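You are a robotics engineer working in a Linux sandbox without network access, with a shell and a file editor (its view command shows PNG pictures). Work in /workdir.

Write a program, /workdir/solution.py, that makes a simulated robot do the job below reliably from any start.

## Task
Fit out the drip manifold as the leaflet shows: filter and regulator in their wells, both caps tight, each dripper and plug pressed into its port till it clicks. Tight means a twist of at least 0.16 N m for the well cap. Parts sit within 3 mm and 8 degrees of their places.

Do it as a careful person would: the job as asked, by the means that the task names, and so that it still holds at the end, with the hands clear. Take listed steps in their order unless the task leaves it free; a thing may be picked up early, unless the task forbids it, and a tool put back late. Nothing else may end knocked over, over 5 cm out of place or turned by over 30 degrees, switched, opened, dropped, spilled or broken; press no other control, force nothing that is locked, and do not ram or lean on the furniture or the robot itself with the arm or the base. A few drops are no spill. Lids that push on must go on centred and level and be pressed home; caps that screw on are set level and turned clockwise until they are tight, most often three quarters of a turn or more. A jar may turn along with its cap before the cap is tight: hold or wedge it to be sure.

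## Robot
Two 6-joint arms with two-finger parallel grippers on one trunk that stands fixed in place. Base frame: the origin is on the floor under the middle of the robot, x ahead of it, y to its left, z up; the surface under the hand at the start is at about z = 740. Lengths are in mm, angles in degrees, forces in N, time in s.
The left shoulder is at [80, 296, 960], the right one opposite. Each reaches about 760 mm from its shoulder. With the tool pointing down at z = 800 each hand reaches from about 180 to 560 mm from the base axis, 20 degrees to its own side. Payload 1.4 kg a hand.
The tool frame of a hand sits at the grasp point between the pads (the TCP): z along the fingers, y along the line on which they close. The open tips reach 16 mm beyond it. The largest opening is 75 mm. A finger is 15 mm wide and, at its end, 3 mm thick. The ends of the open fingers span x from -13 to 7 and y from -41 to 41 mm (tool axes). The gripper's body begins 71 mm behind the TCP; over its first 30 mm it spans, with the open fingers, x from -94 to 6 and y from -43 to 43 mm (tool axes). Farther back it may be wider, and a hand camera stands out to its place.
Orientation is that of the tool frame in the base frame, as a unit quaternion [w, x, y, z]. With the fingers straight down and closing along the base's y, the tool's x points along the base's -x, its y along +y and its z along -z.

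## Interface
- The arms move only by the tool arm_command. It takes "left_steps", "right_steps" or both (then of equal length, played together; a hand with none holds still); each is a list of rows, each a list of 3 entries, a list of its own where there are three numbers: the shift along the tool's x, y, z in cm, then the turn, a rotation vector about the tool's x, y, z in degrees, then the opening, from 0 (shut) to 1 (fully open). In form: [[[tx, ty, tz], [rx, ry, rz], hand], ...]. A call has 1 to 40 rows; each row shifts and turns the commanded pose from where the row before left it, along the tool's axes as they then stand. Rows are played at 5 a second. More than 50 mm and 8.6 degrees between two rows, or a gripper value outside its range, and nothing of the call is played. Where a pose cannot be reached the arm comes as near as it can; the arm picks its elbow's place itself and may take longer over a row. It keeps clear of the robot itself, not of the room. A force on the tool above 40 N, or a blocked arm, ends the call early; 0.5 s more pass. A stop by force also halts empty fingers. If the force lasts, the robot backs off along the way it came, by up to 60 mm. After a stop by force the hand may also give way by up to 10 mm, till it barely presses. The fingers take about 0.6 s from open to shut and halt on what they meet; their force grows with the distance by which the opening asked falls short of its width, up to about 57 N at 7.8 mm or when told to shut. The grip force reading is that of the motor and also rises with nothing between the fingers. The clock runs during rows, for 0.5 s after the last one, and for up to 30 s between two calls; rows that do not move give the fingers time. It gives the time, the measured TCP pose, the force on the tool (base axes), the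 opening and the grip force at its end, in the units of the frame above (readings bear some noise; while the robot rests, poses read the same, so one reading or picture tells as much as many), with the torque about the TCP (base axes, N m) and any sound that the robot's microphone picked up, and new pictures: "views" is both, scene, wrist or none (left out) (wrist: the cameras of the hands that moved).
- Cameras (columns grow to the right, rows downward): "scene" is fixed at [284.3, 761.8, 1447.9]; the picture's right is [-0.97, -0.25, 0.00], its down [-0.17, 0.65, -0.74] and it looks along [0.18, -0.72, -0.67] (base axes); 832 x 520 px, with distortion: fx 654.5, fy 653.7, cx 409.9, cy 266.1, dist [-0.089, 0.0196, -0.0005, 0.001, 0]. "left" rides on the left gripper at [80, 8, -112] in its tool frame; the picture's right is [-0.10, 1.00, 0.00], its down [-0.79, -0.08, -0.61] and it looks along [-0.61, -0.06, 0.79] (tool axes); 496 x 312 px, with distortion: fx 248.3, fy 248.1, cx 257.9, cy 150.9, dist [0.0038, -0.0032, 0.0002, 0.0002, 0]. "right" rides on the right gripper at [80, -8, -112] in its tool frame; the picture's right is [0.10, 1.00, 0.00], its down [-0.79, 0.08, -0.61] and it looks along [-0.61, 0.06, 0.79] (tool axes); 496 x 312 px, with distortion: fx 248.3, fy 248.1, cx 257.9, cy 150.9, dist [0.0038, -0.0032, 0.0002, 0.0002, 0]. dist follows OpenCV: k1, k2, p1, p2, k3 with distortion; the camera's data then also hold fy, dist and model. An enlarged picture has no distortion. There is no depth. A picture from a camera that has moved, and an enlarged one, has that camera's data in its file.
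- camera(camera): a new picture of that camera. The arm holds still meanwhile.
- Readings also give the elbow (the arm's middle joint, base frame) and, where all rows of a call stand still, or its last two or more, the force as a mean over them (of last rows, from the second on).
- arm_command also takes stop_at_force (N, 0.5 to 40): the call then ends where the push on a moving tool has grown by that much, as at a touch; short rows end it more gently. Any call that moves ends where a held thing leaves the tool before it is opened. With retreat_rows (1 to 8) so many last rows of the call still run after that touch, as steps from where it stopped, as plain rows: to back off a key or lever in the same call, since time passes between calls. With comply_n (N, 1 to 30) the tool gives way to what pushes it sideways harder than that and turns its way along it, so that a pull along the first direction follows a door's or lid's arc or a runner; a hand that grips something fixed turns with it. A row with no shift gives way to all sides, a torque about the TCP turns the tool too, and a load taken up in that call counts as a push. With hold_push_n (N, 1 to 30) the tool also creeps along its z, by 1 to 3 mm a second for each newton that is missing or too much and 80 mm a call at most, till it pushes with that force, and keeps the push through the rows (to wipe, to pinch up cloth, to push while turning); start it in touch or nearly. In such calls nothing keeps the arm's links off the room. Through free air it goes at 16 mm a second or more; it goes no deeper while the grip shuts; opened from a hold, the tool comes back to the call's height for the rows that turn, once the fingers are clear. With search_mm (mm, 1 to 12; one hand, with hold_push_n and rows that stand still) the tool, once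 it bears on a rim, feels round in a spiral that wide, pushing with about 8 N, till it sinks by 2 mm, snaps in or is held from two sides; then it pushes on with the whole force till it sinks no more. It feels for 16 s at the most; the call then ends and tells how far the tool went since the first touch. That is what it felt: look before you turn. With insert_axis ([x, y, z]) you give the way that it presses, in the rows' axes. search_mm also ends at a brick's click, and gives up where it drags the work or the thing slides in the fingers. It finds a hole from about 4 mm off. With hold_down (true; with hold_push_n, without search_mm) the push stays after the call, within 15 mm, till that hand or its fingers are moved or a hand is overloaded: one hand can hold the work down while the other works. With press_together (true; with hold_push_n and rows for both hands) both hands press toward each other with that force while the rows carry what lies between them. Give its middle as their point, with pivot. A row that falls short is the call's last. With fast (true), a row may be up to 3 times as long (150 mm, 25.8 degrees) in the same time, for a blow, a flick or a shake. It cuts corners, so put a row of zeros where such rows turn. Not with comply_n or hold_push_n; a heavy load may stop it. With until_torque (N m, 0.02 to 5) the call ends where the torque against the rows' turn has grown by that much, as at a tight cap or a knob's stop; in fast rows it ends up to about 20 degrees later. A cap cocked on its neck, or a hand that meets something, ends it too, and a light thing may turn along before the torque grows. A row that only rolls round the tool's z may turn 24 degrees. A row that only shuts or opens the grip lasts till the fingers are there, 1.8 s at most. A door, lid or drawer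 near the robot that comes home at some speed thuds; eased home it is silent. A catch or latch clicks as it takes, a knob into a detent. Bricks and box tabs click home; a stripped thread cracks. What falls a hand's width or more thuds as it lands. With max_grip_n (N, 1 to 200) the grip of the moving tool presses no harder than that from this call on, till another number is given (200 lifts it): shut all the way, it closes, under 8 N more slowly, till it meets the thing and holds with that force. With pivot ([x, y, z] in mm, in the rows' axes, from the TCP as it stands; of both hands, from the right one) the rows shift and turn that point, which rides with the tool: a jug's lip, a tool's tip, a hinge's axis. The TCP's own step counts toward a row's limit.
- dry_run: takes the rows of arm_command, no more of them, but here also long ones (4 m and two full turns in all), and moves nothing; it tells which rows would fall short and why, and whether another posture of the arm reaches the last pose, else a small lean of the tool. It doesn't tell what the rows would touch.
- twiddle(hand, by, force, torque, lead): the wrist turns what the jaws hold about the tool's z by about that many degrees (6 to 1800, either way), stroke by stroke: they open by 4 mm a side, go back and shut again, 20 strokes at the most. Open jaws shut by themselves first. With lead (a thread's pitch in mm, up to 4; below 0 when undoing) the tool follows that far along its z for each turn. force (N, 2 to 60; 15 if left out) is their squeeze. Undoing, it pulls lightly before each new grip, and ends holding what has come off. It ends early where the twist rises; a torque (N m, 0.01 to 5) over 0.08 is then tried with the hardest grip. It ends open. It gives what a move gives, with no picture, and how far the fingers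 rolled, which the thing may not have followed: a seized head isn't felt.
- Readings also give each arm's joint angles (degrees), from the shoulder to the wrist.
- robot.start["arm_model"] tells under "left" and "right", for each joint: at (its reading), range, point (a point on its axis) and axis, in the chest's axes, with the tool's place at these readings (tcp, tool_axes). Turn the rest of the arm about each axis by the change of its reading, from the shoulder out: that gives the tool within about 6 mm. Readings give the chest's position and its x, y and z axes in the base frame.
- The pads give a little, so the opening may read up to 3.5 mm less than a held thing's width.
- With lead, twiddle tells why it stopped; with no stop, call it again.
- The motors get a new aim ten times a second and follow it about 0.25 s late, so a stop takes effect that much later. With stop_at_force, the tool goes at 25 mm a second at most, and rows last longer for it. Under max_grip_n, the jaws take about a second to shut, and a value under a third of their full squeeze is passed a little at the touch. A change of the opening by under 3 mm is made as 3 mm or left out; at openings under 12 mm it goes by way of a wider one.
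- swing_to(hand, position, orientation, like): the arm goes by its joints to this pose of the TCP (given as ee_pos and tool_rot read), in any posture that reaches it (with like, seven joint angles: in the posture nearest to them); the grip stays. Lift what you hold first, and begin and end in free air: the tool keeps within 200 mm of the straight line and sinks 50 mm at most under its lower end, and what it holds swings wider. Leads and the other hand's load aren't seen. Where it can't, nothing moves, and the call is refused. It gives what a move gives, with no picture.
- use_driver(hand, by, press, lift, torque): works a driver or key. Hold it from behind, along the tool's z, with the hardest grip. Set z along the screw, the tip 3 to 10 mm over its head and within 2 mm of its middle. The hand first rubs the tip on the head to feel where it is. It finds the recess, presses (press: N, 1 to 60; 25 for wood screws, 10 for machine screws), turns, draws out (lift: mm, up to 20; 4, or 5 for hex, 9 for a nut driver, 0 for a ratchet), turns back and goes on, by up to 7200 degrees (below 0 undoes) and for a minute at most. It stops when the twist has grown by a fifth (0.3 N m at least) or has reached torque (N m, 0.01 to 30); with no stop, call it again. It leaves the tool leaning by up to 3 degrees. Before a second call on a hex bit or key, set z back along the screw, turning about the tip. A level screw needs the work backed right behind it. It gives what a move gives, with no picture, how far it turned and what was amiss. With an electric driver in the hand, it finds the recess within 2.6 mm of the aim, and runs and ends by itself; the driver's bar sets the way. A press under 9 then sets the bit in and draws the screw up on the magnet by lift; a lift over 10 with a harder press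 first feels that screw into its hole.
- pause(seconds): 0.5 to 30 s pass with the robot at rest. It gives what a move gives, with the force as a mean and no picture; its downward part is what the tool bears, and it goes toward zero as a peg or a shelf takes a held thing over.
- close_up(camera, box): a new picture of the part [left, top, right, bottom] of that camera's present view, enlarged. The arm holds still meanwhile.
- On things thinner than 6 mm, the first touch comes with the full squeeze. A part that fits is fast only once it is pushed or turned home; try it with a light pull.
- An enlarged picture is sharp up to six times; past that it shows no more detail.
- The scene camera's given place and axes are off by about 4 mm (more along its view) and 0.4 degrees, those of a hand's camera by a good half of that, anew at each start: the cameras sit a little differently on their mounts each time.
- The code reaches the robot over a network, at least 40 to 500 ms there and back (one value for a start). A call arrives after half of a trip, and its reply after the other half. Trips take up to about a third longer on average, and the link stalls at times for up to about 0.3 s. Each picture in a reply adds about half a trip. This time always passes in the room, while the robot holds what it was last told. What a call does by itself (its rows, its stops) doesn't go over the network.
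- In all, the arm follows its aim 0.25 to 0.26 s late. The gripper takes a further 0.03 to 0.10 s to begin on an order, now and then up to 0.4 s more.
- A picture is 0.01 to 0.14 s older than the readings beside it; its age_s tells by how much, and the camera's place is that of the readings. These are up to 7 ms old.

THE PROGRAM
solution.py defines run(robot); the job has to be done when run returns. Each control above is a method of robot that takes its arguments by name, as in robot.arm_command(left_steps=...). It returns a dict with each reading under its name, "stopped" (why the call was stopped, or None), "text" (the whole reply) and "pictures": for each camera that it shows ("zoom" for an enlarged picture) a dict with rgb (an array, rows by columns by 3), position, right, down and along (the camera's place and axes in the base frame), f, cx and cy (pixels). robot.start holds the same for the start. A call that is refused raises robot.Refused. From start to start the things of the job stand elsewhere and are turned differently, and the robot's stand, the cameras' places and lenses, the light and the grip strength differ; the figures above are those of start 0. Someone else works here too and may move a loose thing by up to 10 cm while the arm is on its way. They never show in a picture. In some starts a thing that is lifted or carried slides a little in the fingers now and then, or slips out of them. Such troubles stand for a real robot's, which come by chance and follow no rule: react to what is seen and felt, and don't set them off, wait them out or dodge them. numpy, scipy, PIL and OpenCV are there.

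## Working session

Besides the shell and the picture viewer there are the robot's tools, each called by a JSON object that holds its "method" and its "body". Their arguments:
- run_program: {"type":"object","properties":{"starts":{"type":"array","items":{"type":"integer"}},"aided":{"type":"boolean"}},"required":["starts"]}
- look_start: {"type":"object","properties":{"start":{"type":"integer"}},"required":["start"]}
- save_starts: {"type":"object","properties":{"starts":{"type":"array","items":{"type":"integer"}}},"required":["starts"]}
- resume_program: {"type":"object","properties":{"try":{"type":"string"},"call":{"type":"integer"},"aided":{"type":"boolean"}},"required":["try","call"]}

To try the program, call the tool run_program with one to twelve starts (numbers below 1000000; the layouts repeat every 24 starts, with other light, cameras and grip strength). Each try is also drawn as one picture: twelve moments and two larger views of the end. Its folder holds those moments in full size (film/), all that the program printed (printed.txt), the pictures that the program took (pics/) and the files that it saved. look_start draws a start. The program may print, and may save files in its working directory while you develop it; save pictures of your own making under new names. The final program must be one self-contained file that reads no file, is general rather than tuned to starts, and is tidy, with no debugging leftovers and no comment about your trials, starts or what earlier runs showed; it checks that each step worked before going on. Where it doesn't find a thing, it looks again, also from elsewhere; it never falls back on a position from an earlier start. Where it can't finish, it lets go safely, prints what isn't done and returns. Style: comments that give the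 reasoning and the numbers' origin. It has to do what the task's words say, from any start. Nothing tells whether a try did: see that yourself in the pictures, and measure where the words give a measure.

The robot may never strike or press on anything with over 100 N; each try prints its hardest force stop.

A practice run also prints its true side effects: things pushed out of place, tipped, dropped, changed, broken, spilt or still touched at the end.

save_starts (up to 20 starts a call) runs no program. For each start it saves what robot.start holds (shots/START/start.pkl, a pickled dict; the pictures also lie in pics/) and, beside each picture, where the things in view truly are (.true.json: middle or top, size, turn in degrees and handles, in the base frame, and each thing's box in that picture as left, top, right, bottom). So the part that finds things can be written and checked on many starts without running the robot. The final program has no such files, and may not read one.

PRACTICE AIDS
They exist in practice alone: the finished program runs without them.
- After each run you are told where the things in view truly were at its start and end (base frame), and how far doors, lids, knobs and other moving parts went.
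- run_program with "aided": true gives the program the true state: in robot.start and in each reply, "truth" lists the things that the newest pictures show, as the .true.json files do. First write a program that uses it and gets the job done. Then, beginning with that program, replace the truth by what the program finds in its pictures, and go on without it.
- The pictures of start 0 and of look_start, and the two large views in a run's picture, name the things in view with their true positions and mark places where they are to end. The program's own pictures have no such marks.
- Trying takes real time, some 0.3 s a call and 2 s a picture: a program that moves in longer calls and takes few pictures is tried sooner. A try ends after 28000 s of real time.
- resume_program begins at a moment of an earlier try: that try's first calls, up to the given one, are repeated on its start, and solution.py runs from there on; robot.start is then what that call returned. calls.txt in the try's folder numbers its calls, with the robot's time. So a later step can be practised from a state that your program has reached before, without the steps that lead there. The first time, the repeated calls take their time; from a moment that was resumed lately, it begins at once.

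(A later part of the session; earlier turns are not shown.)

```bash
cd /workdir && cat src/40_vision.py src/45_finding.py
```

```text
# --------------------------------------------------------------------------------------
# Vision: a model is laid on a picture first by its colours, then exactly by its edges.
# --------------------------------------------------------------------------------------

def camera_pose(picture):
    u, _, v = np.linalg.svd(np.c_[picture["right"], picture["down"], picture["along"]])
    return pose(picture["position"], u @ v)


def colour_features(rgb):
    total = rgb.sum(-1) + 0.15      # the constant keeps the grain in black from reading as colour
    return np.stack([np.log(total / 3), (rgb[..., 0] - rgb[..., 1]) / total,
                     (rgb[..., 1] - rgb[..., 2]) / total], -1)


class View:
    """A picture without distortion, the pose of its camera and what stands in front of it."""

    def __init__(self, picture, place, bench_colour, cover=Body()):
        self.rgb = cv2.GaussianBlur((picture["rgb"] / bench_colour).astype(np.float32), (0, 0), 0.7)
        self.f, self.centre = picture["f"], np.array([picture["cx"], picture["cy"]])
        self.size = np.array(self.rgb.shape[1::-1])
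        self.place, self.cover, self._chances = place, cover, None
        self.shaded = False     # in the hand's shadow, white plastic may be darker than what is behind it

    @property
    def eye(self):
        return self.place[:3, 3]

    @property
    def chances(self):
        """For each pixel, the chance of each paint."""
        if self._chances is None:
            off = (colour_features(self.rgb)[:, :, None] - PAINT_MEAN) / PAINT_SPREAD
            like = (1 + (off * off).sum(-1) / 8) ** -5.5
            for group in (ALIKE[:-1] == DARK, ALIKE[:-1] == WHITE):
                like[..., group] = like[..., group].max(-1, keepdims=True)
            total = like[..., np.unique(ALIKE)].sum(-1, keepdims=True)
            self._chances = like / (total + 2e-3)       # the constant is "none of them"
        return self._chances

    def project(self, points):
        local = apply(inv(self.place), points)
        return self.centre + self.f * local[..., :2] / np.maximum(local[..., 2:], 1.0)

    def rays(self, pixels):
        return unit(np.c_[(pixels - self.centre) / self.f, np.ones(len(pixels))]) @ self.place[:3, :3].T

    def scale(self, point):
        """Pixels to the millimetre at a point."""
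        return self.f / np.maximum(apply(inv(self.place), point)[..., 2], 1.0)

    def shows(self, points, margin=3):
        pixels = self.project(points)
        inside = ((pixels > margin) & (pixels < self.size - 1 - margin)).all(1)
        return inside & ~self.cover.hides(np.zeros(3), apply(inv(self.place), points))

    def grid(self, stride):
        u, v = np.meshgrid(np.arange(0, self.size[0], stride), np.arange(0, self.size[1], stride))
        return np.c_[u.ravel(), v.ravel()], u.shape

    def sample(self, image, pixels):
        return cv2.remap(image, pixels.astype(np.float32), None, cv2.INTER_LINEAR,
                         borderMode=cv2.BORDER_REPLICATE)


class Freedom:
    """How far a body may be from where it is thought to be: spreads along the base's axes
    and about them through a pivot. A fit's unknowns are multiples of these."""

    def __init__(self, pivot, shift, turn):
        self.pivot, self.spread = np.array(pivot), np.r_[np.ones(3) * shift, np.ones(3) * turn]

    def motion(self, amounts):
        step = amounts * self.spread
        return pose(step[:3]) @ about(self.pivot, rot(*step[3:]))


def fit_colours(view, body, freedom, others=Body()):
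    """The motion that best lays a large body's paints on the picture: a seeded random search
    that narrows round its best draws."""
    pixels, shape = view.grid(view.size[0] // 120)
    rays = view.rays(pixels)
    depth, paint = body.hit(view.eye, rays)
    on = np.isfinite(depth)
    # A band of bench round the outline keeps the body from shrinking into a patch of its colour.
    near = cv2.erode(np.where(on, depth, 1e6).reshape(shape).astype(np.float32), np.ones((5, 5))).ravel()
    depth, paint = np.where(on, depth, near), np.where(on, paint, BENCH)
    covered = np.isfinite(view.cover.hit(np.zeros(3), rays @ view.place[:3, :3])[0])
    use = np.flatnonzero((depth < 1e5) & ~covered & (others.hit(view.eye, rays)[0] > depth))
    if len(use) < 30:
        return np.eye(4)
    random = np.random.default_rng(0)
    use = random.permutation(use)[:700]
    points, paint = view.eye + depth[use, None] * rays[use], paint[use]
    covered = cv2.resize(covered.reshape(shape).astype(np.uint8), tuple(view.size)) > 0
    gains = np.pad(np.where(covered[..., None], 0.5, view.chances), ((1, 1), (1, 1), (0, 0)), constant_values=0.5)
    mean, scatter = np.zeros(6), np.eye(6)
    for blur in np.geomspace(6, 1, 12):
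        soft = cv2.blur(gains, (2 * int(blur) + 1,) * 2)
        draws = random.multivariate_normal(mean, scatter, 300)
        at = view.project(np.array([apply(freedom.motion(draw), points) for draw in draws]))
        at = np.clip(at + 1.5, 0, view.size + 1).astype(int)
        score = soft[at[..., 1], at[..., 0], paint].mean(1) - 0.002 * (draws ** 2).sum(1)
        best = draws[np.argsort(-score)[:30]]
        mean, scatter = best.mean(0), (best - mean).T @ (best - mean) / len(best)
    return freedom.motion(mean)


def edge_model(view, body, others, gap):
    """The body's edge points that the picture shows, their tangents, and the change of colour
    to be expected across each (zero where the same paint lies on both sides, NaN for any change)."""
    points, tangents = body.edges(view.eye, gap)
    shown = view.shows(points) & ~others.hides(view.eye, points)
    points, tangents = points[shown], tangents[shown]
    pixels, normals = edge_normals(view, points, tangents)
    whole = body + others + view.cover.moved(view.place)
    ahead, behind = (np.maximum(whole.hit(view.eye, view.rays(pixels + side * normals))[1], BENCH)
                     for side in (1.5, -1.5))
    change = (PAINT_MEAN[ahead] - PAINT_MEAN[behind]) * EDGE_WEIGHTS
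    change[view.shaded & ((ahead == WHITE) != (behind == WHITE))] = np.nan
    return points, tangents, change


# Shading changes brightness but not hue, so a step in hue counts for more.
EDGE_WEIGHTS = np.array([1.0, 7.0, 7.0], np.float32)


def edge_normals(view, points, tangents):
    pixels = view.project(points)
    along = unit(view.project(points + 0.05 * tangents) - pixels)
    return pixels, np.c_[-along[:, 1], along[:, 0]]


def find_edges(view, pixels, normals, change, reach):
    """How far along each normal the picture has the expected edge, and how clear it is (0 to 1)."""
    steps, rows = np.arange(-np.ceil(reach) - 2.5, np.ceil(reach) + 2.6, 0.5), np.arange(len(pixels))
    line, along = pixels[:, None] + steps[:, None] * normals[:, None], normals[:, None, ::-1] * [1, -1]
    rgb = np.mean([view.sample(view.rgb, line + aside * along) for aside in (-1.5, 0, 1.5)], axis=0)
    features = colour_features(rgb) * EDGE_WEIGHTS
    seen = features[:, 6:] - features[:, :-6]
    known = norm(change)[:, None] > 0
    agree = (unit(seen) * unit(change)[:, None]).sum(-1)
    clear = np.where(known, norm(seen) * np.maximum(agree, 0) ** 2, 0.6 * norm(seen))
    clear = clear / (clear + np.maximum(0.12, 0.3 * np.nan_to_num(norm(change), nan=0.8))[:, None])
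    # The edge itself lies where the plain colour changes fastest.
    slope = norm(rgb[:, 2:] - rgb[:, :-2])
    before, here, after = slope[:, 1:-3], slope[:, 2:-2], slope[:, 3:-1]
    steps = steps[3:-3]
    clear = clear * ((here >= before) & (here > after))
    best = (clear * np.exp(-0.7 * (steps / reach) ** 2)).argmax(1)
    bend = np.minimum((before - 2 * here + after)[rows, best], -1e-9)
    return steps[best] + np.clip(0.25 * (before - after)[rows, best] / bend, -0.3, 0.3), clear[rows, best]


def fit_edges(views, body, freedom, others=Body(), reach=2.0, gap=1.5, start=np.eye(4)):
    """Move a body till its edges lie on those of the pictures, seeking them up to `reach` mm
    off. Gives the motion and the share of its edges between two paints that were found."""
    amounts = np.r_[apply(start, freedom.pivot) - freedom.pivot, rotvec(start)] / freedom.spread
    bodies, found, expected = body if isinstance(body, list) else [body] * len(views), 0, 0
    for step, share in enumerate((1, 1, 0.7, 0.5, 0.35, 0.25, 0.15, 0.15)):
        motion = freedom.motion(amounts)
        if step in (0, 3, 6):
            models = [edge_model(view, each.moved(motion), others, gap) for view, each in zip(views, bodies)]
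            back = inv(motion)
        matrix, pull, found, expected = np.eye(6), -amounts, 0, 0
        for view, (points, tangents, change) in zip(views, models):
            if len(points) < 5:
                continue
            points, tangents = apply(motion @ back, points), tangents @ (motion @ back)[:3, :3].T
            pixels, normals = edge_normals(view, points, tangents)
            scale = np.median(view.scale(points))
            span = max(2.0, share * reach * scale)
            off, clear = find_edges(view, pixels, normals, change, span)
            rest = apply(inv(motion), points)
            slopes = np.stack([((view.project(apply(freedom.motion(amounts + 1e-3 * e), rest)) - pixels)
                                * normals).sum(1) / 1e-3 for e in np.eye(6)], 1)
            weight = clear ** 2 / (1 + (off / (0.4 * span)) ** 2) ** 2
            matrix, pull = matrix + slopes.T @ (weight[:, None] * slopes), pull + slopes.T @ (weight * off)
            strong = ~(norm(change) < 0.3)
            found += (strong & (clear > 0.3) & (abs(off) < max(1.0, 0.35 * scale))).sum()
            expected += strong.sum()
        amounts = amounts + np.linalg.solve(matrix, pull)
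    return freedom.motion(amounts), found / (expected + 10)


Fit = namedtuple("Fit", "place quality")
GOOD_FIT = 0.5      # share of a model's edges that a picture must bear out to find a thing
FAIR_FIT = 0.35     # the same, to confirm a thing where it is expected


def on_level(view, pixels, level):
    """Where the rays through some pixels meet a level."""
    rays = view.rays(pixels)
    return view.eye + rays * (level - view.eye[2]) / np.minimum(rays[:, 2:], -1e-3)


def even_out(view, known):
    """Lamps of different colour, glare and shadows tint the bench as much as white plastic differs
    from it. So divide the picture by the colour that the bare bench has within 70 mm."""
    pixels = view.grid(view.size[0] // 60)[0]
    points, colours = on_level(view, pixels, BENCH_Z), view.rgb[pixels[:, 1], pixels[:, 0]]
    bare = (abs(colour_features(colours)) < (0.7, 0.025, 0.04)).all(1) & view.shows(points) & ~known.hides(view.eye, points)
    nodes = (np.mgrid[:5, :8][::-1].reshape(2, -1).T + 0.5) * view.size / (8, 5)
    around = [colours[bare & (norm(points - node) < 70)] for node in on_level(view, nodes, BENCH_Z)]
    tint = [np.median(np.vstack([each, np.ones((8, 3))]), axis=0) for each in around]
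    view.rgb /= cv2.resize(np.float32(tint).reshape(5, 8, 3), tuple(view.size))
    return view


def patches(view, paint, level, known=Body()):
    """The patches of a paint that no known thing accounts for, as points on a level,
    each with the area (mm2) that it shows to the camera."""
    mask = (view.chances[..., paint] > 0.5).astype(np.uint8)
    pixels = np.argwhere(mask)[:, ::-1]
    points = on_level(view, pixels, level)
    mask[pixels[:, 1], pixels[:, 0]] = view.shows(points) & np.isinf(known.hit(view.eye, view.rays(pixels))[0])
    count, labels, stats, _ = cv2.connectedComponentsWithStats(cv2.morphologyEx(mask, cv2.MORPH_OPEN, np.ones((4, 4))))
    labels = labels[pixels[:, 1], pixels[:, 0]]
    found = [points[labels == i] for i in range(1, count) if stats[i, cv2.CC_STAT_AREA] > 8]
    return sorted(((patch, (view.scale(patch) ** -2.0).sum()) for patch in found), key=lambda pair: -pair[1])


def match_part(view, kind, places, others, within):
    """Slide each of some poses of a part over the picture to where its colours fit best.
    Gives (score, pose, ray to its middle there), best first. A perfect fit scores 1, a bare bench 0."""
    middle = apply(places[0], kind.middle)
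    stride = max(1, int(view.scale(middle) * 0.9))
    half = int((0.5 * np.hypot(kind.height, 2 * kind.radius) + 4) * view.scale(middle) / stride)
    window = stride * np.mgrid[-half:half + 1, -half:half + 1][::-1].reshape(2, -1).T
    pixels, shape = view.grid(stride)
    depth, behind = (others + view.cover.moved(view.place)).hit(view.eye, view.rays(pixels))
    open_to_view = (depth > norm(middle - view.eye) - kind.radius / 2).reshape(shape)
    # A colour that a known thing would show there anyway tells nothing.
    votes = {paint: ((2 * view.chances[::stride, ::stride, paint] - 1) * open_to_view
                     * (ALIKE[behind] != ALIKE[paint]).reshape(shape)).astype(np.float32)
             for paint in set(kind.solid.paint)}
    matches, too_far = [], (norm(pixels - view.project(middle)) > within * view.scale(middle)).reshape(shape)
    for place in places:
        paints = kind.at(place).hit(view.eye, view.rays(view.project(apply(place, kind.middle)) + window))[1]
        paints = paints.reshape(2 * half + 1, -1)
        around = (cv2.dilate((paints >= 0).astype(np.uint8), np.ones((7, 7))) > 0) & (paints < 0)
        score = -cv2.filter2D(np.maximum(votes[kind.paint], 0), -1, around.astype(np.float32))
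        for paint, vote in votes.items():
            score += cv2.filter2D(vote, -1, (paints == paint).astype(np.float32), borderType=cv2.BORDER_CONSTANT)
        score[too_far] = -1e6
        matches.append((score.max(), (paints >= 0).sum(), place, view.rays(pixels[[score.argmax()]])[0]))
    matches.sort(key=lambda match: -match[0])
    return [(0.5 + 0.5 * score / matches[0][1], place, ray) for score, _, place, ray in matches]


def refit(view, kind, place, shift, turn, others, reach=2.0):
    """A part's pose after a fit of its edges with that much freedom, and the quality of the fit."""
    motion, quality = fit_edges([view], kind.at(place), Freedom(apply(place, kind.middle), shift, turn), others, reach, 0.9)
    return Fit(motion @ place, quality)


def best_fit(fits):
    return max(fits, key=lambda fit: fit.quality)


def fit_resting_part(view, kind, near, others):
    """The pose of a part that rests near a point, on the bench or on one of the other things."""
    places = [kind.resting(np.r_[near[:2], BENCH_Z], yaw, tilt)
              for tilt in kind.tilts for yaw in (range(0, 360, 15) if tilt % 180 else [0])]
    lift = near[2] - apply(places[0], kind.middle)[2]
    tried, fits = [], [(0, Fit(places[0], 0.0))]
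    for score, place, ray in match_part(view, kind, [raised(place, lift) for place in places], others, 0.7 * kind.height):
        if len(tried) == 4 or score < 0.3:
            break
        if any(angle(place[:3, 2], axis) < 25 for axis in tried):
            continue
        tried.append(place[:3, 2])
        old = apply(place, kind.middle)
        for level in (0, BOARD_TOP, BLOCK_TOP, BODY_TOP):
            middle = view.eye + ray * (old[2] - lift + level - view.eye[2]) / min(ray[2], -1e-3)
            if level and others.distance(np.array([(*middle[:2], BENCH_Z + level - 1)]), 9)[0] > 4:
                continue
            fit = refit(view, kind, pose(middle - old) @ place, (4, 4, 0.7), (0.3, 0.3, 8), others)
            usual = abs(angle(place[:3, 2], UP) - kind.tilts[0]) < 1 and not level
            fits.append((score + fit.quality + 0.25 * usual, fit))
    fits = [fit for _, fit in sorted(fits, key=lambda pair: -pair[0])]
    # It may lean on something. From near by, its size tells its distance, so it needn't rest on a level.
    if 0 < fits[0].quality < GOOD_FIT and norm(near - view.eye) < 350:
        leaning = best_fit(refit(view, kind, fit.place, 6, 15, others, 4) for fit in fits[:4])
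        if leaning.quality > GOOD_FIT + 0.15 and apply(leaning.place, kind.middle)[2] > BENCH_Z + kind.radius - 4:
            return leaning
    return fits[0]


def fit_held_part(view, kind, grip, others):
    """The pose of a part in the fingers. Its distance from the camera shows least well, so the first fit is
    held close to the old pose. If that fails or moves much, the part has slid or turned along the pads."""
    still = refit(view, kind, grip, 0.35, 0.6, others)
    moved = norm(apply(still.place, kind.middle) - apply(grip, kind.middle)) + angle(still.place[:3, 2], grip[:3, 2]) / 3
    if still.quality > GOOD_FIT + 0.15 and moved < 2:
        return still
    pads = np.array([0.0, 0.0, 8.0])
    slid = best_fit(refit(view, kind, pose(slide * view.place[:3, 1] * [1, 0, 1]) @ about(pads, rot(y=turn)) @ grip,
                          (2, 0.5, 2), (1, 6, 1), others, 3)
                    for slide in (0, -5, 5) for turn in (0, -15, 15, -35, 35, -60, 60))
    return slid if slid.quality > max(still.quality + 0.08, GOOD_FIT) else still
```

```bash
cd /workdir && cat src/50_kinematics.py src/55_arm.py src/60_workplace.py
```

```text
# --------------------------------------------------------------------------------------
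# The robot's build, from its arm model and from pictures. The six joints are counted as:
# yaw (anticlockwise from ahead), shoulder, elbow, wrist pitch, wrist swing (0 in the arm's
# plane) and roll.
# --------------------------------------------------------------------------------------

OUTWARD = {"left": 1, "right": -1}
LINKS = np.array([(0, 0, 0), (20, 0, 0), (0, 0, 264), (-60, 0, 245), (0, 0, 74), (0, 0, 0)], float)
AXES = np.array([(0, 0, 1), (0, 1, 0), (0, 1, 0), (0, 1, 0), (-1, 0, 0), (0, 0, 1)], float)
WRIST_TO_TOOL = np.array([44.0, 0.0, 166.3])
CRANK = np.arctan2(LINKS[3, 0], LINKS[3, 2])        # radians by which the forearm is set off
# A few degrees inside the joints' ranges. The elbow stays 14 degrees short of straight,
# where the force readings would go wild, and the arm stays ahead of the shoulders.
LOWEST, HIGHEST = np.array([(-100, -70, 28, -85, -85, -116), (100, 110, 168, 87, 85, 116)], float)


def shoulder(side):
    return np.array([60.0, 300.0 * OUTWARD[side], 960.0])


def forward(side, joints):
    """The poses of the six links and of the tool."""
    frames = [pose(shoulder(side))]
    for link, axis, turn in zip(LINKS, AXES, joints):
        frames.append(frames[-1] @ pose(link, rot(*(axis * turn))))
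    return np.array(frames[1:] + [frames[-1] @ pose(WRIST_TO_TOOL)])


def inverse(side, tools):
    """The joint angles for one tool pose or many, elbow up; NaN where it is out of reach."""
    x, y, z, position = np.moveaxis(tools[..., :3, :], -1, 0)
    wrist = position - tools[..., :3, :3] @ WRIST_TO_TOOL - shoulder(side)
    ahead = unit(wrist * [1, 1, 0])
    pitch = np.arctan2(-(z * ahead).sum(-1), -z[..., 2])
    swing = np.arcsin(np.clip((z * np.cross(UP, ahead)).sum(-1), -1, 1))
    unrolled = np.sin(pitch)[..., None] * UP - np.cos(pitch)[..., None] * ahead
    roll = np.arctan2(-(y * unrolled).sum(-1), (x * unrolled).sum(-1))
    _, offset, upper, fore, last, _ = norm(LINKS)
    out, up = norm(wrist[..., :2]) - offset + last * np.sin(pitch), wrist[..., 2] + last * np.cos(pitch)
    span = np.hypot(out, up)
    with np.errstate(invalid="ignore"):
        lean = np.arctan2(out, up) - np.arccos((upper ** 2 + span ** 2 - fore ** 2) / (2 * upper * span))
        bend = np.arccos((span ** 2 - upper ** 2 - fore ** 2) / (2 * upper * fore))
    elbow = bend - CRANK
    return np.degrees(np.stack([np.arctan2(wrist[..., 1], wrist[..., 0]), lean, elbow,
                                np.pi + pitch - lean - elbow, swing, roll], -1))


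def elbow_turn(joints, shift):
    """How far the elbow has to turn to shift the wrist, at one posture or many."""
    yaw, lean, elbow = np.radians(joints.T[:3])
    out, bend = shift[0] * np.cos(yaw) + shift[1] * np.sin(yaw), elbow + CRANK
    upper, fore = (out * np.sin(slant) + shift[2] * np.cos(slant) for slant in (lean, lean + bend))
    return -np.degrees((upper / norm(LINKS[3]) + fore / norm(LINKS[2])) / np.sin(bend))


def jacobian(side, joints):
    """The tool's shift (mm) and turn (degrees) for one degree of each joint."""
    frames = forward(side, joints)
    axes = np.einsum("nij,nj->ni", frames[:6, :3, :3], AXES)
    return np.c_[np.radians(np.cross(axes, frames[6, :3, 3] - frames[:6, :3, 3])), axes].T


# Cross-sections of a finger: z, then x from and to on its pad, then x and height of its back.
FINGER = np.array([(14, -4.6, 5.9, 7.0, 2.4), (0, -16.8, 6, 4.9, 6.1), (-30, -35.7, 3.3, 8.3, 12.2),
                   (-48, -52.5, 5.3, 6.1, 22.6), (-71, -62, 6, 6, 25)])


def finger_corners(width):
    """By finger, section and corner, in the tool frame."""
    one = np.array([[(low, 0, z), (high, 0, z), (back, thick, z), (low, 0.7 * thick, z)]
                    for z, low, high, back, thick in FINGER]) + (0, width / 2, 0)
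    return np.array([one, one * [1, -1, 1]])


def fingers(width, pieces=4):
    return Body([Hull(finger[i:i + 2].reshape(-1, 3), SIDE) for finger in finger_corners(width) for i in range(pieces)])


GRIPPER_RAIL = Body([Slab((-94, -66, -100), (8, 66, -62), SIDE)])
STAND = Body([Slab((-100, -455, 800), (165, 455, 896), DARK)])


# A finger's outline from the side: z, the x of its slanting edge (the other is at 7) and its thickness.
FINGER_OUTLINE = [(15, -3.5, 3), (10, -8, 4), (5, -12.5, 5), (0, -17, 6), (-7, -23, 8), (-15, -30, 10),
                  (-23, -37.5, 12), (-32, -46, 15), (-41, -56, 19), (-49, -72, 22), (-55, -92, 24), (-65, -92, 24)]


@lru_cache
def hand_balls(side):
    """Balls in the tool frame that cover the shut hand, as x, y, z, radius and the share of the opening
    by which they move along y. They include the room that each piece needs, which grows from the
    fingertips back because the wrist's angle is unsure."""
    moving = [(x, sign * y, z, (15 - z) / 25, sign / 2) for z, edge, thick in FINGER_OUTLINE
              for x in np.linspace(edge, 7, 2 - int(edge / 12)) for y in (0, thick) for sign in (1, -1)]
    rail = [(x, y, -80, 15, 0) for x in np.linspace(-83, -3, 6) for y in np.linspace(-33, 33, 5)]
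    motor = [(-80, 0, -100, 20, 0)] + [(-43, 0, z, 38, 0) for z in (-115, -140, -166)]
    camera = [(x, 8 * OUTWARD[side], -120, radius, 0) for x, radius in ((15, 13), (40, 13), (62, 13), (86, 21))]
    return np.array(moving + rail + motor + camera)


def arm_balls(side, tools, joints, hand, widths):
    """The middles and radii of balls that cover the arm beyond its elbow, for each of some poses."""
    yaw, lean, pitch = np.radians([joints[:, 0], joints[:, 1], joints[:, 1:4].sum(1)])[..., None]
    ahead = np.c_[np.cos(yaw), np.sin(yaw), 0 * yaw]
    wrist = tools[:, :3, 3] - tools[:, :3, :3] @ WRIST_TO_TOOL
    elbow = shoulder(side) + LINKS[1, 0] * ahead + LINKS[2, 2] * (np.sin(lean) * ahead + np.cos(lean) * UP)
    knuckle = wrist - LINKS[4, 2] * (np.sin(pitch) * ahead + np.cos(pitch) * UP)
    motor = wrist + 68 * (np.sin(pitch) * UP - np.cos(pitch) * ahead)
    links = np.stack([motor] + [elbow + share * (knuckle - elbow) for share in np.linspace(0, 1, 5)], 1)
    local = hand[:, :3] + widths[:, None, None] * hand[:, 4:] * [0, 1, 0]
    middles = local @ tools[:, :3, :3].transpose(0, 2, 1) + tools[:, None, :3, 3]
    return np.concatenate([middles, links], 1), np.r_[hand[:, 3], np.full(6, 55)]


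# --------------------------------------------------------------------------------------
# An arm. Its joints are springs with dry friction, and their readings are a little off.
# --------------------------------------------------------------------------------------

class Setback(Exception):
    """A step didn't work out; it may when it is tried afresh."""


STIFFNESS = np.radians([80, 80, 80, 10, 10, 10])        # N m a degree, from pressing on the bench
FRICTION = np.array([0.4, 1.3, 1.2, 0.95, 0.95, 0.9])   # degrees by which a joint trails its command
PLAY = np.array([0.2, 0.1, 0.1, 0.1, 0.1, 0.1])         # degrees by which a link trails its reading
MASSES = np.array([0.0, 0.65, 1.15, 0.7, 0.6, 0.4, 0.3])    # kg, lumped at the joints and the tool
SAG = np.array([0.0, 0.06, 0.04, 0.45, 0.7, 0.0])       # degrees that a link bends for each N m of weight
LEAST_STEP = np.array([0.15, 0.2, 0.3, 0.6, 0.4, 0.3])  # degrees that a joint jumps when it comes unstuck
JOINT_SETS = np.indices((2,) * 6).reshape(6, -1).T[1:]
MISS_WEIGHTS = np.array([1, 1, 0.3, 0.25, 0.25, 0.1])   # of mm along and degrees about x, y, z


class Arm:
    """Joint angles and poses are the true ones unless they are called read or aimed."""

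    def __init__(self, robot, side):
        self.robot, self.side = robot, side
        self.base, self.shift, self.offsets, self.sag, self.slack = np.eye(4), np.zeros(3), np.zeros(6), SAG, np.zeros(6)
        self.local = np.eye(4)                          # a correction that holds near the present posture
        self.lags = np.array([-FRICTION, FRICTION])     # aim minus reading, going down and going up
        self.rising, self.push, self.clicks, self.stopped = np.ones(6, int), 0.0, 0, False
        self._take(robot.start)
        self.aim, self.opening, self.first_read = forward(side, self.read)[6], self.width, self.read
        # An idle arm waits out at its side. On the scene camera's side it lies low, or its elbow would hide the bench.
        in_view = robot.start["pictures"]["scene"]["position"][1] * OUTWARD[side] > 0
        self.parked = np.array([95.0 * OUTWARD[side], *((48, 55, 45) if in_view else (-5, 105, 70)), 0, 0])
        self.mount = inv(self.aim) @ camera_pose(robot.start["pictures"][side])
        self.bench_colour = np.ones(3)
        self.held = self.grip = None                    # a part, and its pose in the tool frame

    def _take(self, reply):
        self.reply, self.width = reply, reply[self.side + "_width"]
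        self.clicks += bool(re.search("heard:.*(snap|click)", reply.get("text", "")))
        yaw, lean, _, elbow, pitch, swing, roll = reply[self.side + "_joint angles"]
        sign = OUTWARD[self.side]
        read = np.array([-sign * yaw, lean, elbow, pitch, sign * (swing - 90), -sign * roll])
        # The angles come in tenths of a degree; the position reading is finer and sharpens them.
        slopes = jacobian(self.side, read)[:3]
        miss = reply[self.side + "_ee_pos"] - forward(self.side, read)[6, :3, 3]
        self.read = read + slopes.T @ np.linalg.solve(slopes @ slopes.T + 8 * np.eye(3), miss)

    def misreading(self, joints):
        """True angles minus read ones: a fixed offset, and the links' bending under their weight."""
        frames = forward(self.side, joints)
        levers = frames[None, :, :3, 3] - frames[:6, None, :3, 3]
        moments = np.cross(np.einsum("jk,jkx->jx", np.triu(np.tile(MASSES, (6, 1))), levers), -9.81e-3 * UP)
        return self.offsets + self.sag * np.einsum("ni,nij,nj->n", moments, frames[:6, :3, :3], AXES)

    @property
    def joints(self):
        return self.read + self.misreading(self.read) - self.slack

    @property
    def tool(self):
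        return self.tool_at(self.joints)

    @property
    def is_parked(self):
        return abs(self.joints - self.parked).max() < 12

    def shift_at(self, joints):
        """The readings are also off by a shift. It fades as the arm straightens: sightings bear out
        only as much of it as 8 degrees at the elbow can make."""
        return self.shift * 8 / np.fmax(abs(elbow_turn(joints, self.shift)), 8)[..., None]

    def tool_at(self, joints):
        return self.local @ self.base @ pose(self.shift_at(joints)) @ forward(self.side, joints)[6]

    def solve(self, tools):
        """The joint angles for tool poses, and the degrees they have to spare (below 0: none)."""
        tools = inv(self.local @ self.base) @ tools
        places, shift = tools[..., :3, 3].copy(), self.shift / 2
        for damping in (0, 0.3, 0.3, 1):
            tools[..., :3, 3] = places - shift
            joints = inverse(self.side, tools)
            shift = damping * shift + (1 - damping) * self.shift_at(joints)
        spare = np.minimum(joints - LOWEST - np.maximum(self.offsets, 0), HIGHEST - joints + np.minimum(self.offsets, 0))
        return joints, np.nan_to_num(spare.min(-1), nan=-90.0)

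    def _rows_to(self, aim):
        """Rows from the present aim to a new one, each within 50 mm and 8.6 degrees."""
        start, whole = self.aim, inv(self.aim) @ aim
        count = int(max(norm(whole[:3, 3]) / 48, norm(rotvec(whole)) / 8.4)) + 1
        rows = []
        for i in range(count):
            goal = blend(start, aim, (i + 1) / count)
            step, self.aim = inv(self.aim) @ goal, goal
            rows.append([(step[:3, 3] / 10).tolist(), rotvec(step).tolist(), float(np.clip(self.opening / 75, 0, 1))])
        return rows

    def reset_aim(self):
        """Rows only shift the aim, so after a stop it is no longer known. In free air, set it outright."""
        self.aim = forward(self.side, self.read + self.lags.mean(0))[6]
        self._take(self.robot.swing_to(
            hand=self.side, position=self.aim[:3, 3].tolist(), like=list(self.reply[self.side + "_joint angles"]),
            orientation=np.roll(Rotation.from_matrix(self.aim[:3, :3]).as_quat(), 1).tolist()))

    def back_off(self):
        """After a stop, go straight up till the hand is in free air."""
        start = self.tool[2, 3]
        for _ in range(4):
            if self.tool[2, 3] < start + 25:
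                with suppress(Setback):
                    self._play(self._rows_to(raised(self.aim, 25)))
        self.stopped = False
        with suppress(self.robot.Refused):
            self.reset_aim()

    def _play(self, rows, **options):
        for first in range(0, len(rows), 40):
            self._take(self.robot.arm_command(**{self.side + "_steps": rows[first:first + 40]}, **options))
            if self.reply["stopped"] or "out of reach" in self.reply["text"]:
                reason = self.reply["stopped"] or "out of reach"
                self.aim, self.push, self.stopped = forward(self.side, self.read)[6], 0.0, True
                raise Setback(f"the {self.side} arm stopped: {reason}")

    def follow(self, path, push=0.0, touching=False, **options):
        """Go through joint angles, one a row, each joint aimed ahead by what it trails.
        With a push (N, downward) the springs are wound up to give that force by the end."""
        before, last, rows = self.read, self.joints, []
        pushes = np.linspace(self.push, push, len(path) + 1)
        for i, joints in enumerate(path):
            moves = abs(joints - last) > 0.04
            rising = np.where(moves, joints > last, self.rising)
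            turns_back, self.rising = (rising != self.rising).any(), rising
            if turns_back and i == 0:
                rows += self._rows_to(self._aim_for(last, pushes[0]))
            last = np.where(moves, joints, last)
            rows += self._rows_to(self._aim_for(last, pushes[i + 1]))
        self.push = push
        try:
            self._play(rows + self._rows_to(self.aim), **options)
        finally:
            self.slack = np.clip(self.slack + self.read - before, -PLAY, PLAY)
        if not (push or touching):
            self._learn_lags(before)

    def _aim_for(self, joints, push):
        torques = -push * np.degrees(jacobian(self.side, joints)[2]) / 1000
        ahead = self.lags[self.rising, range(6)] + PLAY * (2 * self.rising - 1) + torques * (1 / STIFFNESS + self.sag)
        return forward(self.side, joints - self.misreading(joints) + ahead)[6]

    def _learn_lags(self, before):
        """In free air, what a joint now trails is its lag in the direction that it went."""
        this, other, sign = (self.rising, range(6)), (1 - self.rising, range(6)), 2 * self.rising - 1
        lags = inverse(self.side, self.aim) - self.read
        self.lags[this] = np.where(np.isnan(lags), self.lags[this], lags)
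        if abs(self.read - before).max() > 20:
            # After a long way the change is one of weight, and holds for the other direction too.
            self.lags[other] = self.lags[this] - 2 * FRICTION * sign
        else:
            # A lag far from what friction explains comes from an unforeseen touch.
            self.lags[this] = self.lags[other] + sign * np.clip(self.lags[1] - self.lags[0], 0.6 * FRICTION, 3.6 * FRICTION)

    def straight(self, goal, step=20.0):
        """The joint angles along the straight way to a pose, at most `step` mm or half as many degrees apart."""
        start = self.tool
        whole = inv(start) @ goal
        count = int(max(norm(whole[:3, 3]), 2.5 * norm(rotvec(whole))) / step) + 1
        path = self.solve(np.array([blend(start, goal, (i + 1) / count) for i in range(count)]))[0]
        if np.isnan(path).any():
            raise Setback(f"the {self.side} arm can't reach there")
        return path

    def move(self, goal, step=20.0, **options):
        self.follow(self.straight(goal, step), **options)

    def settle(self, goal, within, point=(0, 0, 0)):
        """Correct till a point of the tool is that near to its place, above all sideways. Each joint that
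        moves adds its own jerk, so each time only those joints move that promise the least miss."""
        for _ in range(10):
            lever = self.tool[:3, :3] @ point
            miss = np.r_[apply(goal, point) - apply(self.tool, point), rotvec(goal @ inv(self.tool))] * MISS_WEIGHTS
            if norm(miss) < within:
                return
            shifts, turns = np.split(jacobian(self.side, self.joints).T, 2, axis=1)
            slopes = JOINT_SETS[:, :, None] * np.c_[shifts + np.cross(np.radians(turns), lever), turns] * MISS_WEIGHTS
            steps = np.linalg.solve(slopes @ slopes.transpose(0, 2, 1) + 0.003 * np.eye(6), slopes @ miss[:, None])[..., 0]
            steps = np.sign(steps) * np.maximum(abs(steps), LEAST_STEP)
            left = norm(miss - np.einsum("nj,njk->nk", steps, slopes)) ** 2 + norm(0.4 * LEAST_STEP * norm(slopes)) ** 2
            self.follow([self.joints + steps[left.argmin()]])

    def set_fingers(self, width, force=200):
        self.opening = width
        self._play(self._rows_to(self.aim) * 2, max_grip_n=force)

    def look(self, points=None):
        """A sharp picture of the hand camera's whole view, or of the part round some points."""
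        picture = close_up(self.robot, self.side, self.tool @ self.mount, points)
        return View(picture, self.tool @ self.mount, self.bench_colour, self.cover(self.width))

    def cover(self, width):
        """What of the hand is in its camera's view, in the camera's frame."""
        return (fingers(width) + GRIPPER_RAIL).moved(inv(self.mount))


def close_up(robot, camera, place, points):
    lens = robot.start["pictures"][camera]
    size = np.array(lens["rgb"].shape[1::-1])
    low, span = np.zeros(2), size
    if points is not None:
        local = apply(inv(place), points)
        pixels = (lens["cx"], lens["cy"]) + lens["f"] * local[:, :2] / np.maximum(local[:, 2:], 1.0)
        pixels = np.clip(pixels, 0, size)
        span = size * np.clip((np.ptp(pixels, axis=0) / size).max(), 1 / 5, 1)
        low = np.clip((pixels.min(0) + pixels.max(0) - span) / 2, 0, size - span)
    return robot.close_up(camera=camera, box=[int(edge) for edge in np.r_[low, low + span]])["pictures"]["zoom"]


# --------------------------------------------------------------------------------------
# The workplace: what is where, and how an arm gets about in it.
# --------------------------------------------------------------------------------------

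class Part:
    def __init__(self, kind, place):
        self.kind, self.place = kind, place

    @property
    def middle(self):
        return apply(self.place, self.kind.middle)


class Workplace:
    def __init__(self, robot):
        self.robot, self.arms = robot, [Arm(robot, side) for side in OUTWARD]
        self.manifold = self.block = self.leaflet = None
        self.parts = []

    def things(self, but=()):
        """All that is known to stand on the bench."""
        body = STAND
        for solids, place in ((MANIFOLD, self.manifold), (PIPE, self.manifold), (DRIPPER_BLOCK, self.block),
                              (LEAFLET, self.leaflet)):
            if place is not None and solids not in but:
                body += Body(solids, place)
        held = [arm.held for arm in self.arms]
        return sum((part.kind.at(part.place) for part in self.parts if part not in [*but, *held]), body)

    def room(self, arm, tools, width, but=(), up_to=25.0):
        """The gap between the arm and all else at each of some tool poses; -99 where it can't reach."""
        joints, spare = arm.solve(tools)
        hand, widths, gaps = hand_balls(arm.side), np.ones(len(tools)) * width, np.full(len(tools), -99.0)
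        if arm.held is not None and arm.held not in but:
            kind = arm.held.kind
            hand = np.vstack([hand] + [(*apply(arm.grip, z * UP), kind.radius + 2, 0) for z in (4, kind.height - 4)])
        middles, radii = arm_balls(arm.side, tools[spare >= 0], joints[spare >= 0], hand, widths[spare >= 0])
        # Heights are known better than places, so a gap to the bench counts threefold.
        free = radii + np.minimum(3 * (middles[..., 2] - radii - BENCH_Z), up_to)
        free = self.things(but).distance(middles.reshape(-1, 3), free.ravel()).reshape(free.shape)
        gaps[spare >= 0] = (free - radii).min(1)
        return gaps

    def travel(self, arm, goal):
        """Take an arm to some joint angles, over an arch as high as the things on the way call for."""
        for other in self.arms:
            if other is not arm and goal is not arm.parked:
                self.park(other)
        start, arm.local = arm.joints, np.eye(4)
        if np.isnan(goal).any():
            raise Setback(f"the {arm.side} arm can't reach there")
        for arch in (0, 8, 16, 28, 42):
            count = int(max(abs(goal - start).max(), 2 * arch) / 5) + 2
            share = (1 - np.cos(np.linspace(0, np.pi, count + 1)))[:, None] / 2
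            path = start + share * (goal - start) - arch * np.sqrt(abs(np.sin(np.pi * share))) * np.eye(6)[1]
            path[1:-1] = np.clip(path[1:-1], LOWEST + arm.offsets + 0.1, HIGHEST + arm.offsets - 0.1)
            tools = np.array([arm.tool_at(joints) for joints in path])
            gaps = self.room(arm, tools, arm.width)
            # Near its ends the way can't be clearer than the ends are.
            ends = np.maximum(gaps[[0, -1]], 0) - 1.5 + 0.15 * norm(tools[:, None, :3, 3] - tools[[0, -1], :3, 3])
            if (gaps >= np.minimum(ends.min(1), 24))[1:-1].all():
                return arm.follow(path[1:])
        raise Setback(f"the {arm.side} arm finds no clear way")

    def park(self, arm):
        if not arm.is_parked:
            self.travel(arm, arm.parked)

    def viewpoints(self, arm, target, distance, slant=0):
        """Joint angles from which the hand's camera sees a point just beyond the fingertips. Those come first
        that are near and look at about that slant from straight down."""
        sight = unit(np.array([-0.42, 0.0, 0.9]))
        tools = np.array([pose(target, pointing(yaw, lean)) @ pose(-arm.mount[:3, 3] - distance * sight)
                          for yaw in range(-150, 151, 15) for lean in range(-40, 61, 10)])
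        tools = tools[(self.room(arm, tools, 75, up_to=30) > 25) & (arm.solve(tools)[1] > 4)]
        joints = arm.solve(tools)[0]
        off = abs(np.degrees(np.arccos(-tools[:, 2, :3] @ sight)) - slant)
        return list(joints[np.argsort(abs(joints - arm.joints).max(1) + 5 * off)])
```

```bash
cd /workdir && cat src/65_eyes.py
```

```text
# --------------------------------------------------------------------------------------
# Looking: finding the things, and finding out by how much the arms' readings are off.
# --------------------------------------------------------------------------------------

KINDS = [FILTER, REGULATOR, CAP, RED_DRIPPER, GREEN_DRIPPER, BLUE_DRIPPER, PLUG]
WORK_ZONE = np.array([370, 580])    # half the size of the bench that is searched, in the manifold's frame


class Eyes:
    def __init__(self, place):
        self.place, self.robot = place, place.robot
        self.scene_pose, self.bench_colour = camera_pose(self.robot.start["pictures"]["scene"]), np.ones(3)
        self.last_seen = []         # where parts went missing

    def scene(self, points=None):
        return View(close_up(self.robot, "scene", self.scene_pose, points), self.scene_pose, self.bench_colour)

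    def colour_of_bench(self, views):
        colours = []
        for view in views:
            pixels = view.grid(6)[0]
            points = on_level(view, pixels, BENCH_Z)
            bare = ((abs(points[:, :2] - (450, 0)) < (230, 480)).all(1) & view.shows(points)
                    & ~self.place.things().hides(view.eye, points))
            colours.append(view.rgb[pixels[bare, 1], pixels[bare, 0]])
        return np.median(np.vstack(colours), axis=0)

    def find_manifold(self, view, look):
        """The board's colour gives its middle and its length; the whole model, on an enlarged picture,
        tells which end is which. Gives the motion that would put that picture's camera right."""
        found = [patch for patch, _ in patches(view, BOARD, BENCH_Z + BOARD_TOP) if norm(patch[0, :2]) < 900]
        for first in found[:3]:
            points = np.vstack([patch for patch in found if norm(patch.mean(0) - first.mean(0)) < 200])
            middle = np.r_[cv2.minAreaRect(points[:, :2].astype(np.float32))[0], BENCH_Z]
            yaw = heading(np.linalg.svd(points - points.mean(0), full_matrices=False)[2][0])
            guesses, fits = [pose(middle, rot(z=yaw + turn)) for turn in (90, -90)], []
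            near = look(apply(guesses[0], cube(30 * UP, np.array([100, 215, 35]))))
            for guess in guesses:
                for shift, turn in (((30, 30, 0.1), (0.01, 0.01, 8)), (6, (0.1, 0.1, 2))):
                    freedom = Freedom(guess[:3, 3], shift, turn)
                    guess = fit_colours(near, Body(MANIFOLD + PIPE, guess), freedom) @ guess
                motion, quality = fit_edges([near], Body(MANIFOLD, guess), Freedom(middle, 8, (1, 1, 2)),
                                            Body(PIPE, guess), reach=5, gap=2.5)
                fits.append((quality, motion @ guess))
            quality, seen = max(fits, key=lambda fit: fit[0])
            if quality > GOOD_FIT:
                # The manifold lies flat on the bench, so whatever else the fit says is the camera's error.
                self.place.manifold = pose((*seen[:2, 3], BENCH_Z), rot(z=heading(seen[:, 0])))
                return self.place.manifold @ inv(seen)

    def in_reach(self, point):
        """Whether a point is on the stretch of bench round the manifold that the arms can get at."""
        return (abs(apply(inv(self.place.manifold), point)[:2]) < WORK_ZONE).all()

    def find_leaflet(self, view):
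        """It stands somewhere behind the manifold. The wall is as pale as it is, so its pictures lead the search."""
        guess, others = self.place.manifold @ pose((225, 0, 0)), self.place.things(but=[LEAFLET])
        for shift in ((40, 90, 0.1), (15, 20, 0.1)):
            freedom = Freedom(guess[:3, 3], shift, (0.01, 0.01, 4))
            guess = fit_colours(view, Body(LEAFLET + LEAFLET_PICTURES, guess), freedom, others) @ guess
        self.place.leaflet = fit_edges([view], Body(LEAFLET, guess), freedom, others, reach=15, gap=5)[0] @ guess

    def find_block(self, view):
        others = self.place.things(but=[DRIPPER_BLOCK])
        for patch, area in patches(view, BLOCK, BENCH_Z + 14, others):
            if area > 4000 and self.in_reach(patch.mean(0)):
                middle, size, turn = cv2.minAreaRect(patch[:, :2].astype(np.float32))
                guess = pose((*middle, BENCH_Z), rot(z=turn + 90 * (size[0] < size[1])))
                freedom = Freedom(guess[:3, 3], (8, 8, 0.1), (0.01, 0.01, 4))
                start = fit_colours(view, Body(DRIPPER_BLOCK, guess), freedom, others)
                motion, quality = fit_edges([view], Body(DRIPPER_BLOCK, guess), freedom, others, 4, 3, start)
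                if quality > GOOD_FIT or self.place.block is None:
                    self.place.block = motion @ guess

    def sight_manifold(self, view, freedom, rough=False):
        """Put a picture's camera where the manifold in it says that it is. Tells whether that worked."""
        body, others = Body(MANIFOLD, self.place.manifold), self.place.things(but=[MANIFOLD])
        start = fit_colours(view, body + Body(PIPE, self.place.manifold), freedom) if rough else np.eye(4)
        motion, quality = max((fit_edges([view], body, freedom, others, reach, 2.5, start) for reach in (3, 7)),
                              key=lambda fit: fit[1])
        if quality > GOOD_FIT:
            view.place = inv(motion) @ view.place
        return quality > GOOD_FIT

    def sight_from_postures(self, arm):
        """Look at the manifold from postures that differ as much as can be, each with another opening.
        The fingers' outlines tell how the camera sits on the hand."""
        place = self.place
        targets = apply(place.manifold, [(0, -60, BODY_TOP), (0, 40, BODY_TOP)])
        choice = np.array([joints for target in targets for joints in place.viewpoints(arm, target, 290)])
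        taken, views, states = [choice[abs(choice - arm.joints).max(1).argmin()]], [], []
        for _ in range(5):
            taken.append(choice[norm(choice[:, None] - taken).min(1).argmax()])
        for joints, width in zip(sorted(taken, key=lambda joints: joints[5]), (15, 75, 30, 60, 15, 75)):
            arm.opening = width
            place.travel(arm, joints)
            views.append(arm.look())
            states.append((arm.read - arm.slack, arm.tool, arm.width))
        arm.bench_colour = self.colour_of_bench(views)
        for view in views:
            view.rgb /= arm.bench_colour
        arm.mount = fit_mount(views, [width for _, _, width in states], arm.mount)
        sightings = []
        for view, (read, tool, width) in zip(views, states):
            view.place, view.cover = tool @ arm.mount, arm.cover(width)
            if self.sight_manifold(view, Freedom(tool[:3, 3], 12, 3.5), rough=True):
                sightings.append((read, view.place @ inv(arm.mount)))
        calibrate(arm, sightings)

    def missing(self):
        return [kind for kind in KINDS if sum(part.kind is kind for part in self.place.parts) < kind.count]

    def spot_parts(self, look, points=None):
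        """Add the missing parts that a camera sees. Each patch of a part's colour and about its size
        is checked in an enlarged picture. Gives the spots that stay in doubt."""
        place, doubts = self.place, []
        view = even_out(look(points), place.things())
        for paint in {kind.paint for kind in self.missing()}:
            for patch, area in patches(view, paint, BENCH_Z + 12, place.things()):
                spot = patch.mean(0)
                likely = [kind for kind in self.missing() if kind.paint == paint and 0.5 < area / kind.radius ** 2 < 14]
                if not likely or not self.in_reach(spot) or place.things().hides(view.eye, spot[None])[0]:
                    continue
                near = even_out(look(cube(spot, max(kind.height for kind in likely))), place.things())
                found, quality, kind = max(((*fit_resting_part(near, kind, spot, place.things()), kind) for kind in likely),
                                           key=lambda fit: fit[1])
                if quality > GOOD_FIT:
                    place.parts.append(Part(kind, found))
                else:
                    doubts.append(spot)
        return doubts

    def survey(self):
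        """Look over the bench with the scene camera, a quarter at a time."""
        doubts = []
        for arm in self.place.arms:
            self.place.park(arm)
        self.find_block(self.scene(apply(self.place.manifold, cube(np.array([0, -280, 0]), np.array([220, 180, 0])))))
        for corner in cube(0, np.r_[WORK_ZONE, 0])[::2]:
            if self.missing():
                quarter = cube(0.45 * corner + 25 * UP, 0.55 * abs(corner) + 25 * UP)
                doubts += self.spot_parts(self.scene, apply(self.place.manifold, quarter))
        return doubts

    def face(self, target, distance, slant=0, count=1):
        """Bring a hand's camera to look at a point from about that slant, one after the other from up to
        `count` sides. Yields the arm each time."""
        eyes = []
        for arm in sorted(self.place.arms, key=lambda arm: norm(target - shoulder(arm.side)) + 100 * arm.is_parked):
            for joints in self.place.viewpoints(arm, target, distance, slant):
                eye = (arm.tool_at(joints) @ arm.mount)[:3, 3]
                if len(eyes) < count and all(angle(eye - target, other - target) > 25 for other in eyes):
                    eyes.append(eye)
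                    arm.opening = 75
                    self.place.travel(arm, joints)
                    yield arm

    def sweep(self, spots, kinds):
        """Look at one spot after another with the hands' cameras, while a part of some kinds is missing."""
        for spot in spots:
            if set(kinds) & set(self.missing()):
                for arm in self.face(spot, 300):
                    self.spot_parts(arm.look)

    def seek(self, kinds):
        """Look for missing parts: where one was last seen, with the scene camera, where that was in doubt, all over."""
        self.sweep(self.last_seen[-1:], kinds)
        if set(kinds) & set(self.missing()):
            spots = [(x, y, 10) for y in (-200, 0, 200, -400, 400) for x in (0, 170, -200)]
            self.sweep(self.survey()[:4] + list(apply(self.place.manifold, spots)), kinds)

    def correct_near(self, arm, point):
        """Take out what is left of an arm's error by a look at the manifold round a point,
        or else at all of it. Gives the picture."""
        for points, spread in ((cube(point, np.array([55, 55, 25])), 2.5), (None, 6)):
            view = arm.look(points)
            before = view.place
            if arm.held is not None:
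                view.cover += arm.held.kind.at(inv(arm.mount) @ arm.grip)
            if self.sight_manifold(view, Freedom(point, spread, spread / 6), rough=points is None):
                arm.local = view.place @ inv(before) @ arm.local
                return view
        raise Setback("the manifold can't be made out")

    def sits_right(self, arm, seat):
        """Look whether a part is in its seat, straight and as deep as it should be by now."""
        view, kind = self.correct_near(arm, seat.mouth + 10 * UP), seat.kind
        view.shaded, others = True, self.place.things([seat.part])
        fit = best_fit(refit(view, kind, start, (0.3, 0.3, 3), (2, 2, 0.1), others)
                       for start in (seat.home, raised(seat.rest, 1), raised(seat.home, 6)))
        height, tilt = (fit.place - seat.home)[2, 3], angle(fit.place[:3, 2], UP)
        aside = norm((apply(fit.place, kind.middle) - seat.mouth)[:2])
        right = fit.quality > GOOD_FIT and aside < 2.5 and tilt < 6 and -2.5 < height < seat.highest()
        if right:
            seat.part.place = raised(seat.home, height)
        return right

    def look_again(self, arm, part):
        """Bring a loose part's pose up to date. Gives the motion from the old pose to the new."""
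        view = even_out(arm.look(cube(part.middle, part.kind.height / 2 + 16)), self.place.things())
        found, quality = fit_resting_part(view, part.kind, part.middle, self.place.things([part]))
        if quality < FAIR_FIT:
            self.lose(part, "isn't where it was")
        motion = (pose(apply(found, part.kind.middle) - part.middle)
                  @ about(part.middle, align(part.place[:3, 2], found[:3, 2])))
        part.place = motion @ part.place
        return motion

    def lose(self, part, how):
        self.place.parts.remove(part)
        self.last_seen.append(np.r_[part.middle[:2], BENCH_Z + 10])
        raise Setback(f"a {part.kind.name} {how}")

    def feel_hold(self, arm):
        if arm.width < 2:
            part, arm.held = arm.held, None
            part.place = arm.tool @ arm.grip
            self.lose(part, "isn't in the fingers")

    def check_hold(self, arm):
        """See whether a part is still in the fingers, and how. Tells whether its pose could be made out."""
        self.feel_hold(arm)
        kind = arm.held.kind
        view = arm.look(apply(arm.tool @ arm.grip, cube(kind.middle, kind.solid.bounds[1] + 7)))
        view.place, view.shaded = arm.mount, True
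        grip, quality = fit_held_part(view, kind, arm.grip, self.place.things().moved(inv(arm.tool)))
        if quality > FAIR_FIT:
            arm.grip = grip
        return quality > FAIR_FIT

    def get_bearings(self):
        place = self.place
        for arm in place.arms:
            arm.reset_aim()
            place.park(arm)
        view = self.scene(cube(np.array([480, -50, BENCH_Z]), np.array([200, 480, 0])))
        self.bench_colour = self.colour_of_bench([view])
        view.rgb /= self.bench_colour
        error = self.find_manifold(view, self.scene)
        if error is None:
            raise Setback("the manifold is nowhere to be seen")
        self.scene_pose = error @ self.scene_pose
        self.find_leaflet(self.scene(apply(place.manifold, cube(np.array([300, 0, 130]), np.array([150, 380, 130])))))
        self.survey()
        for arm in place.arms[::-1]:
            self.sight_from_postures(arm)
        self.seek(KINDS)


def calibrate(arm, sightings):
    """Find the errors of the arm's base, joints and camera with which its readings give the poses that were seen.
    The spreads are the errors to be expected; the fingers have already fixed the camera's shift."""
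    base, mount = Freedom(shoulder(arm.side), (9, 9, 4), 0.8), Freedom(np.zeros(3), 0.6, 0.3)

    def misfit(unknowns):
        at_camera, at_base, offsets, sag, shift = np.split(unknowns, [6, 12, 18, 24])
        arm.base, arm.offsets, arm.sag = base.motion(at_base), offsets * (0.4, 0.8, 0.6, 3.5, 2, 2), SAG * (1 + 0.5 * sag)
        # In the posture that the arm began in, the shift about makes up for the offsets.
        true, read = (forward(arm.side, arm.first_read + off)[6, :3, 3] for off in (arm.offsets, 0))
        arm.shift = read - true + 3 * shift
        misses = [inv(seen) @ arm.tool_at(read + arm.misreading(read)) @ mount.motion(at_camera) for read, seen in sightings]
        # The play in the joints leaves about 0.6 mm and 0.2 degrees unexplained; a miss far beyond that counts less.
        misses = np.ravel([(miss[:3, 3] / 0.6, rotvec(miss) / 0.2) for miss in misses])
        return np.r_[misses / (1 + (misses / 4) ** 2) ** 0.25, unknowns]

    best = least_squares(misfit, np.zeros(27)).x
    misfit(best)
    arm.mount = mount.motion(best[:6]) @ arm.mount


def fit_mount(views, widths, mount):
    """The camera's pose in the tool frame. To fit one motion to pictures of different openings,
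    each picture gets its own pair of fingers."""
    for view in views:
        view.place, view.cover = mount, GRIPPER_RAIL.moved(inv(mount))
    motion = fit_edges(views, [fingers(width, 3) for width in widths], Freedom(np.zeros(3), 3, 0.05), reach=4, gap=1)[0]
    return inv(motion) @ mount
```

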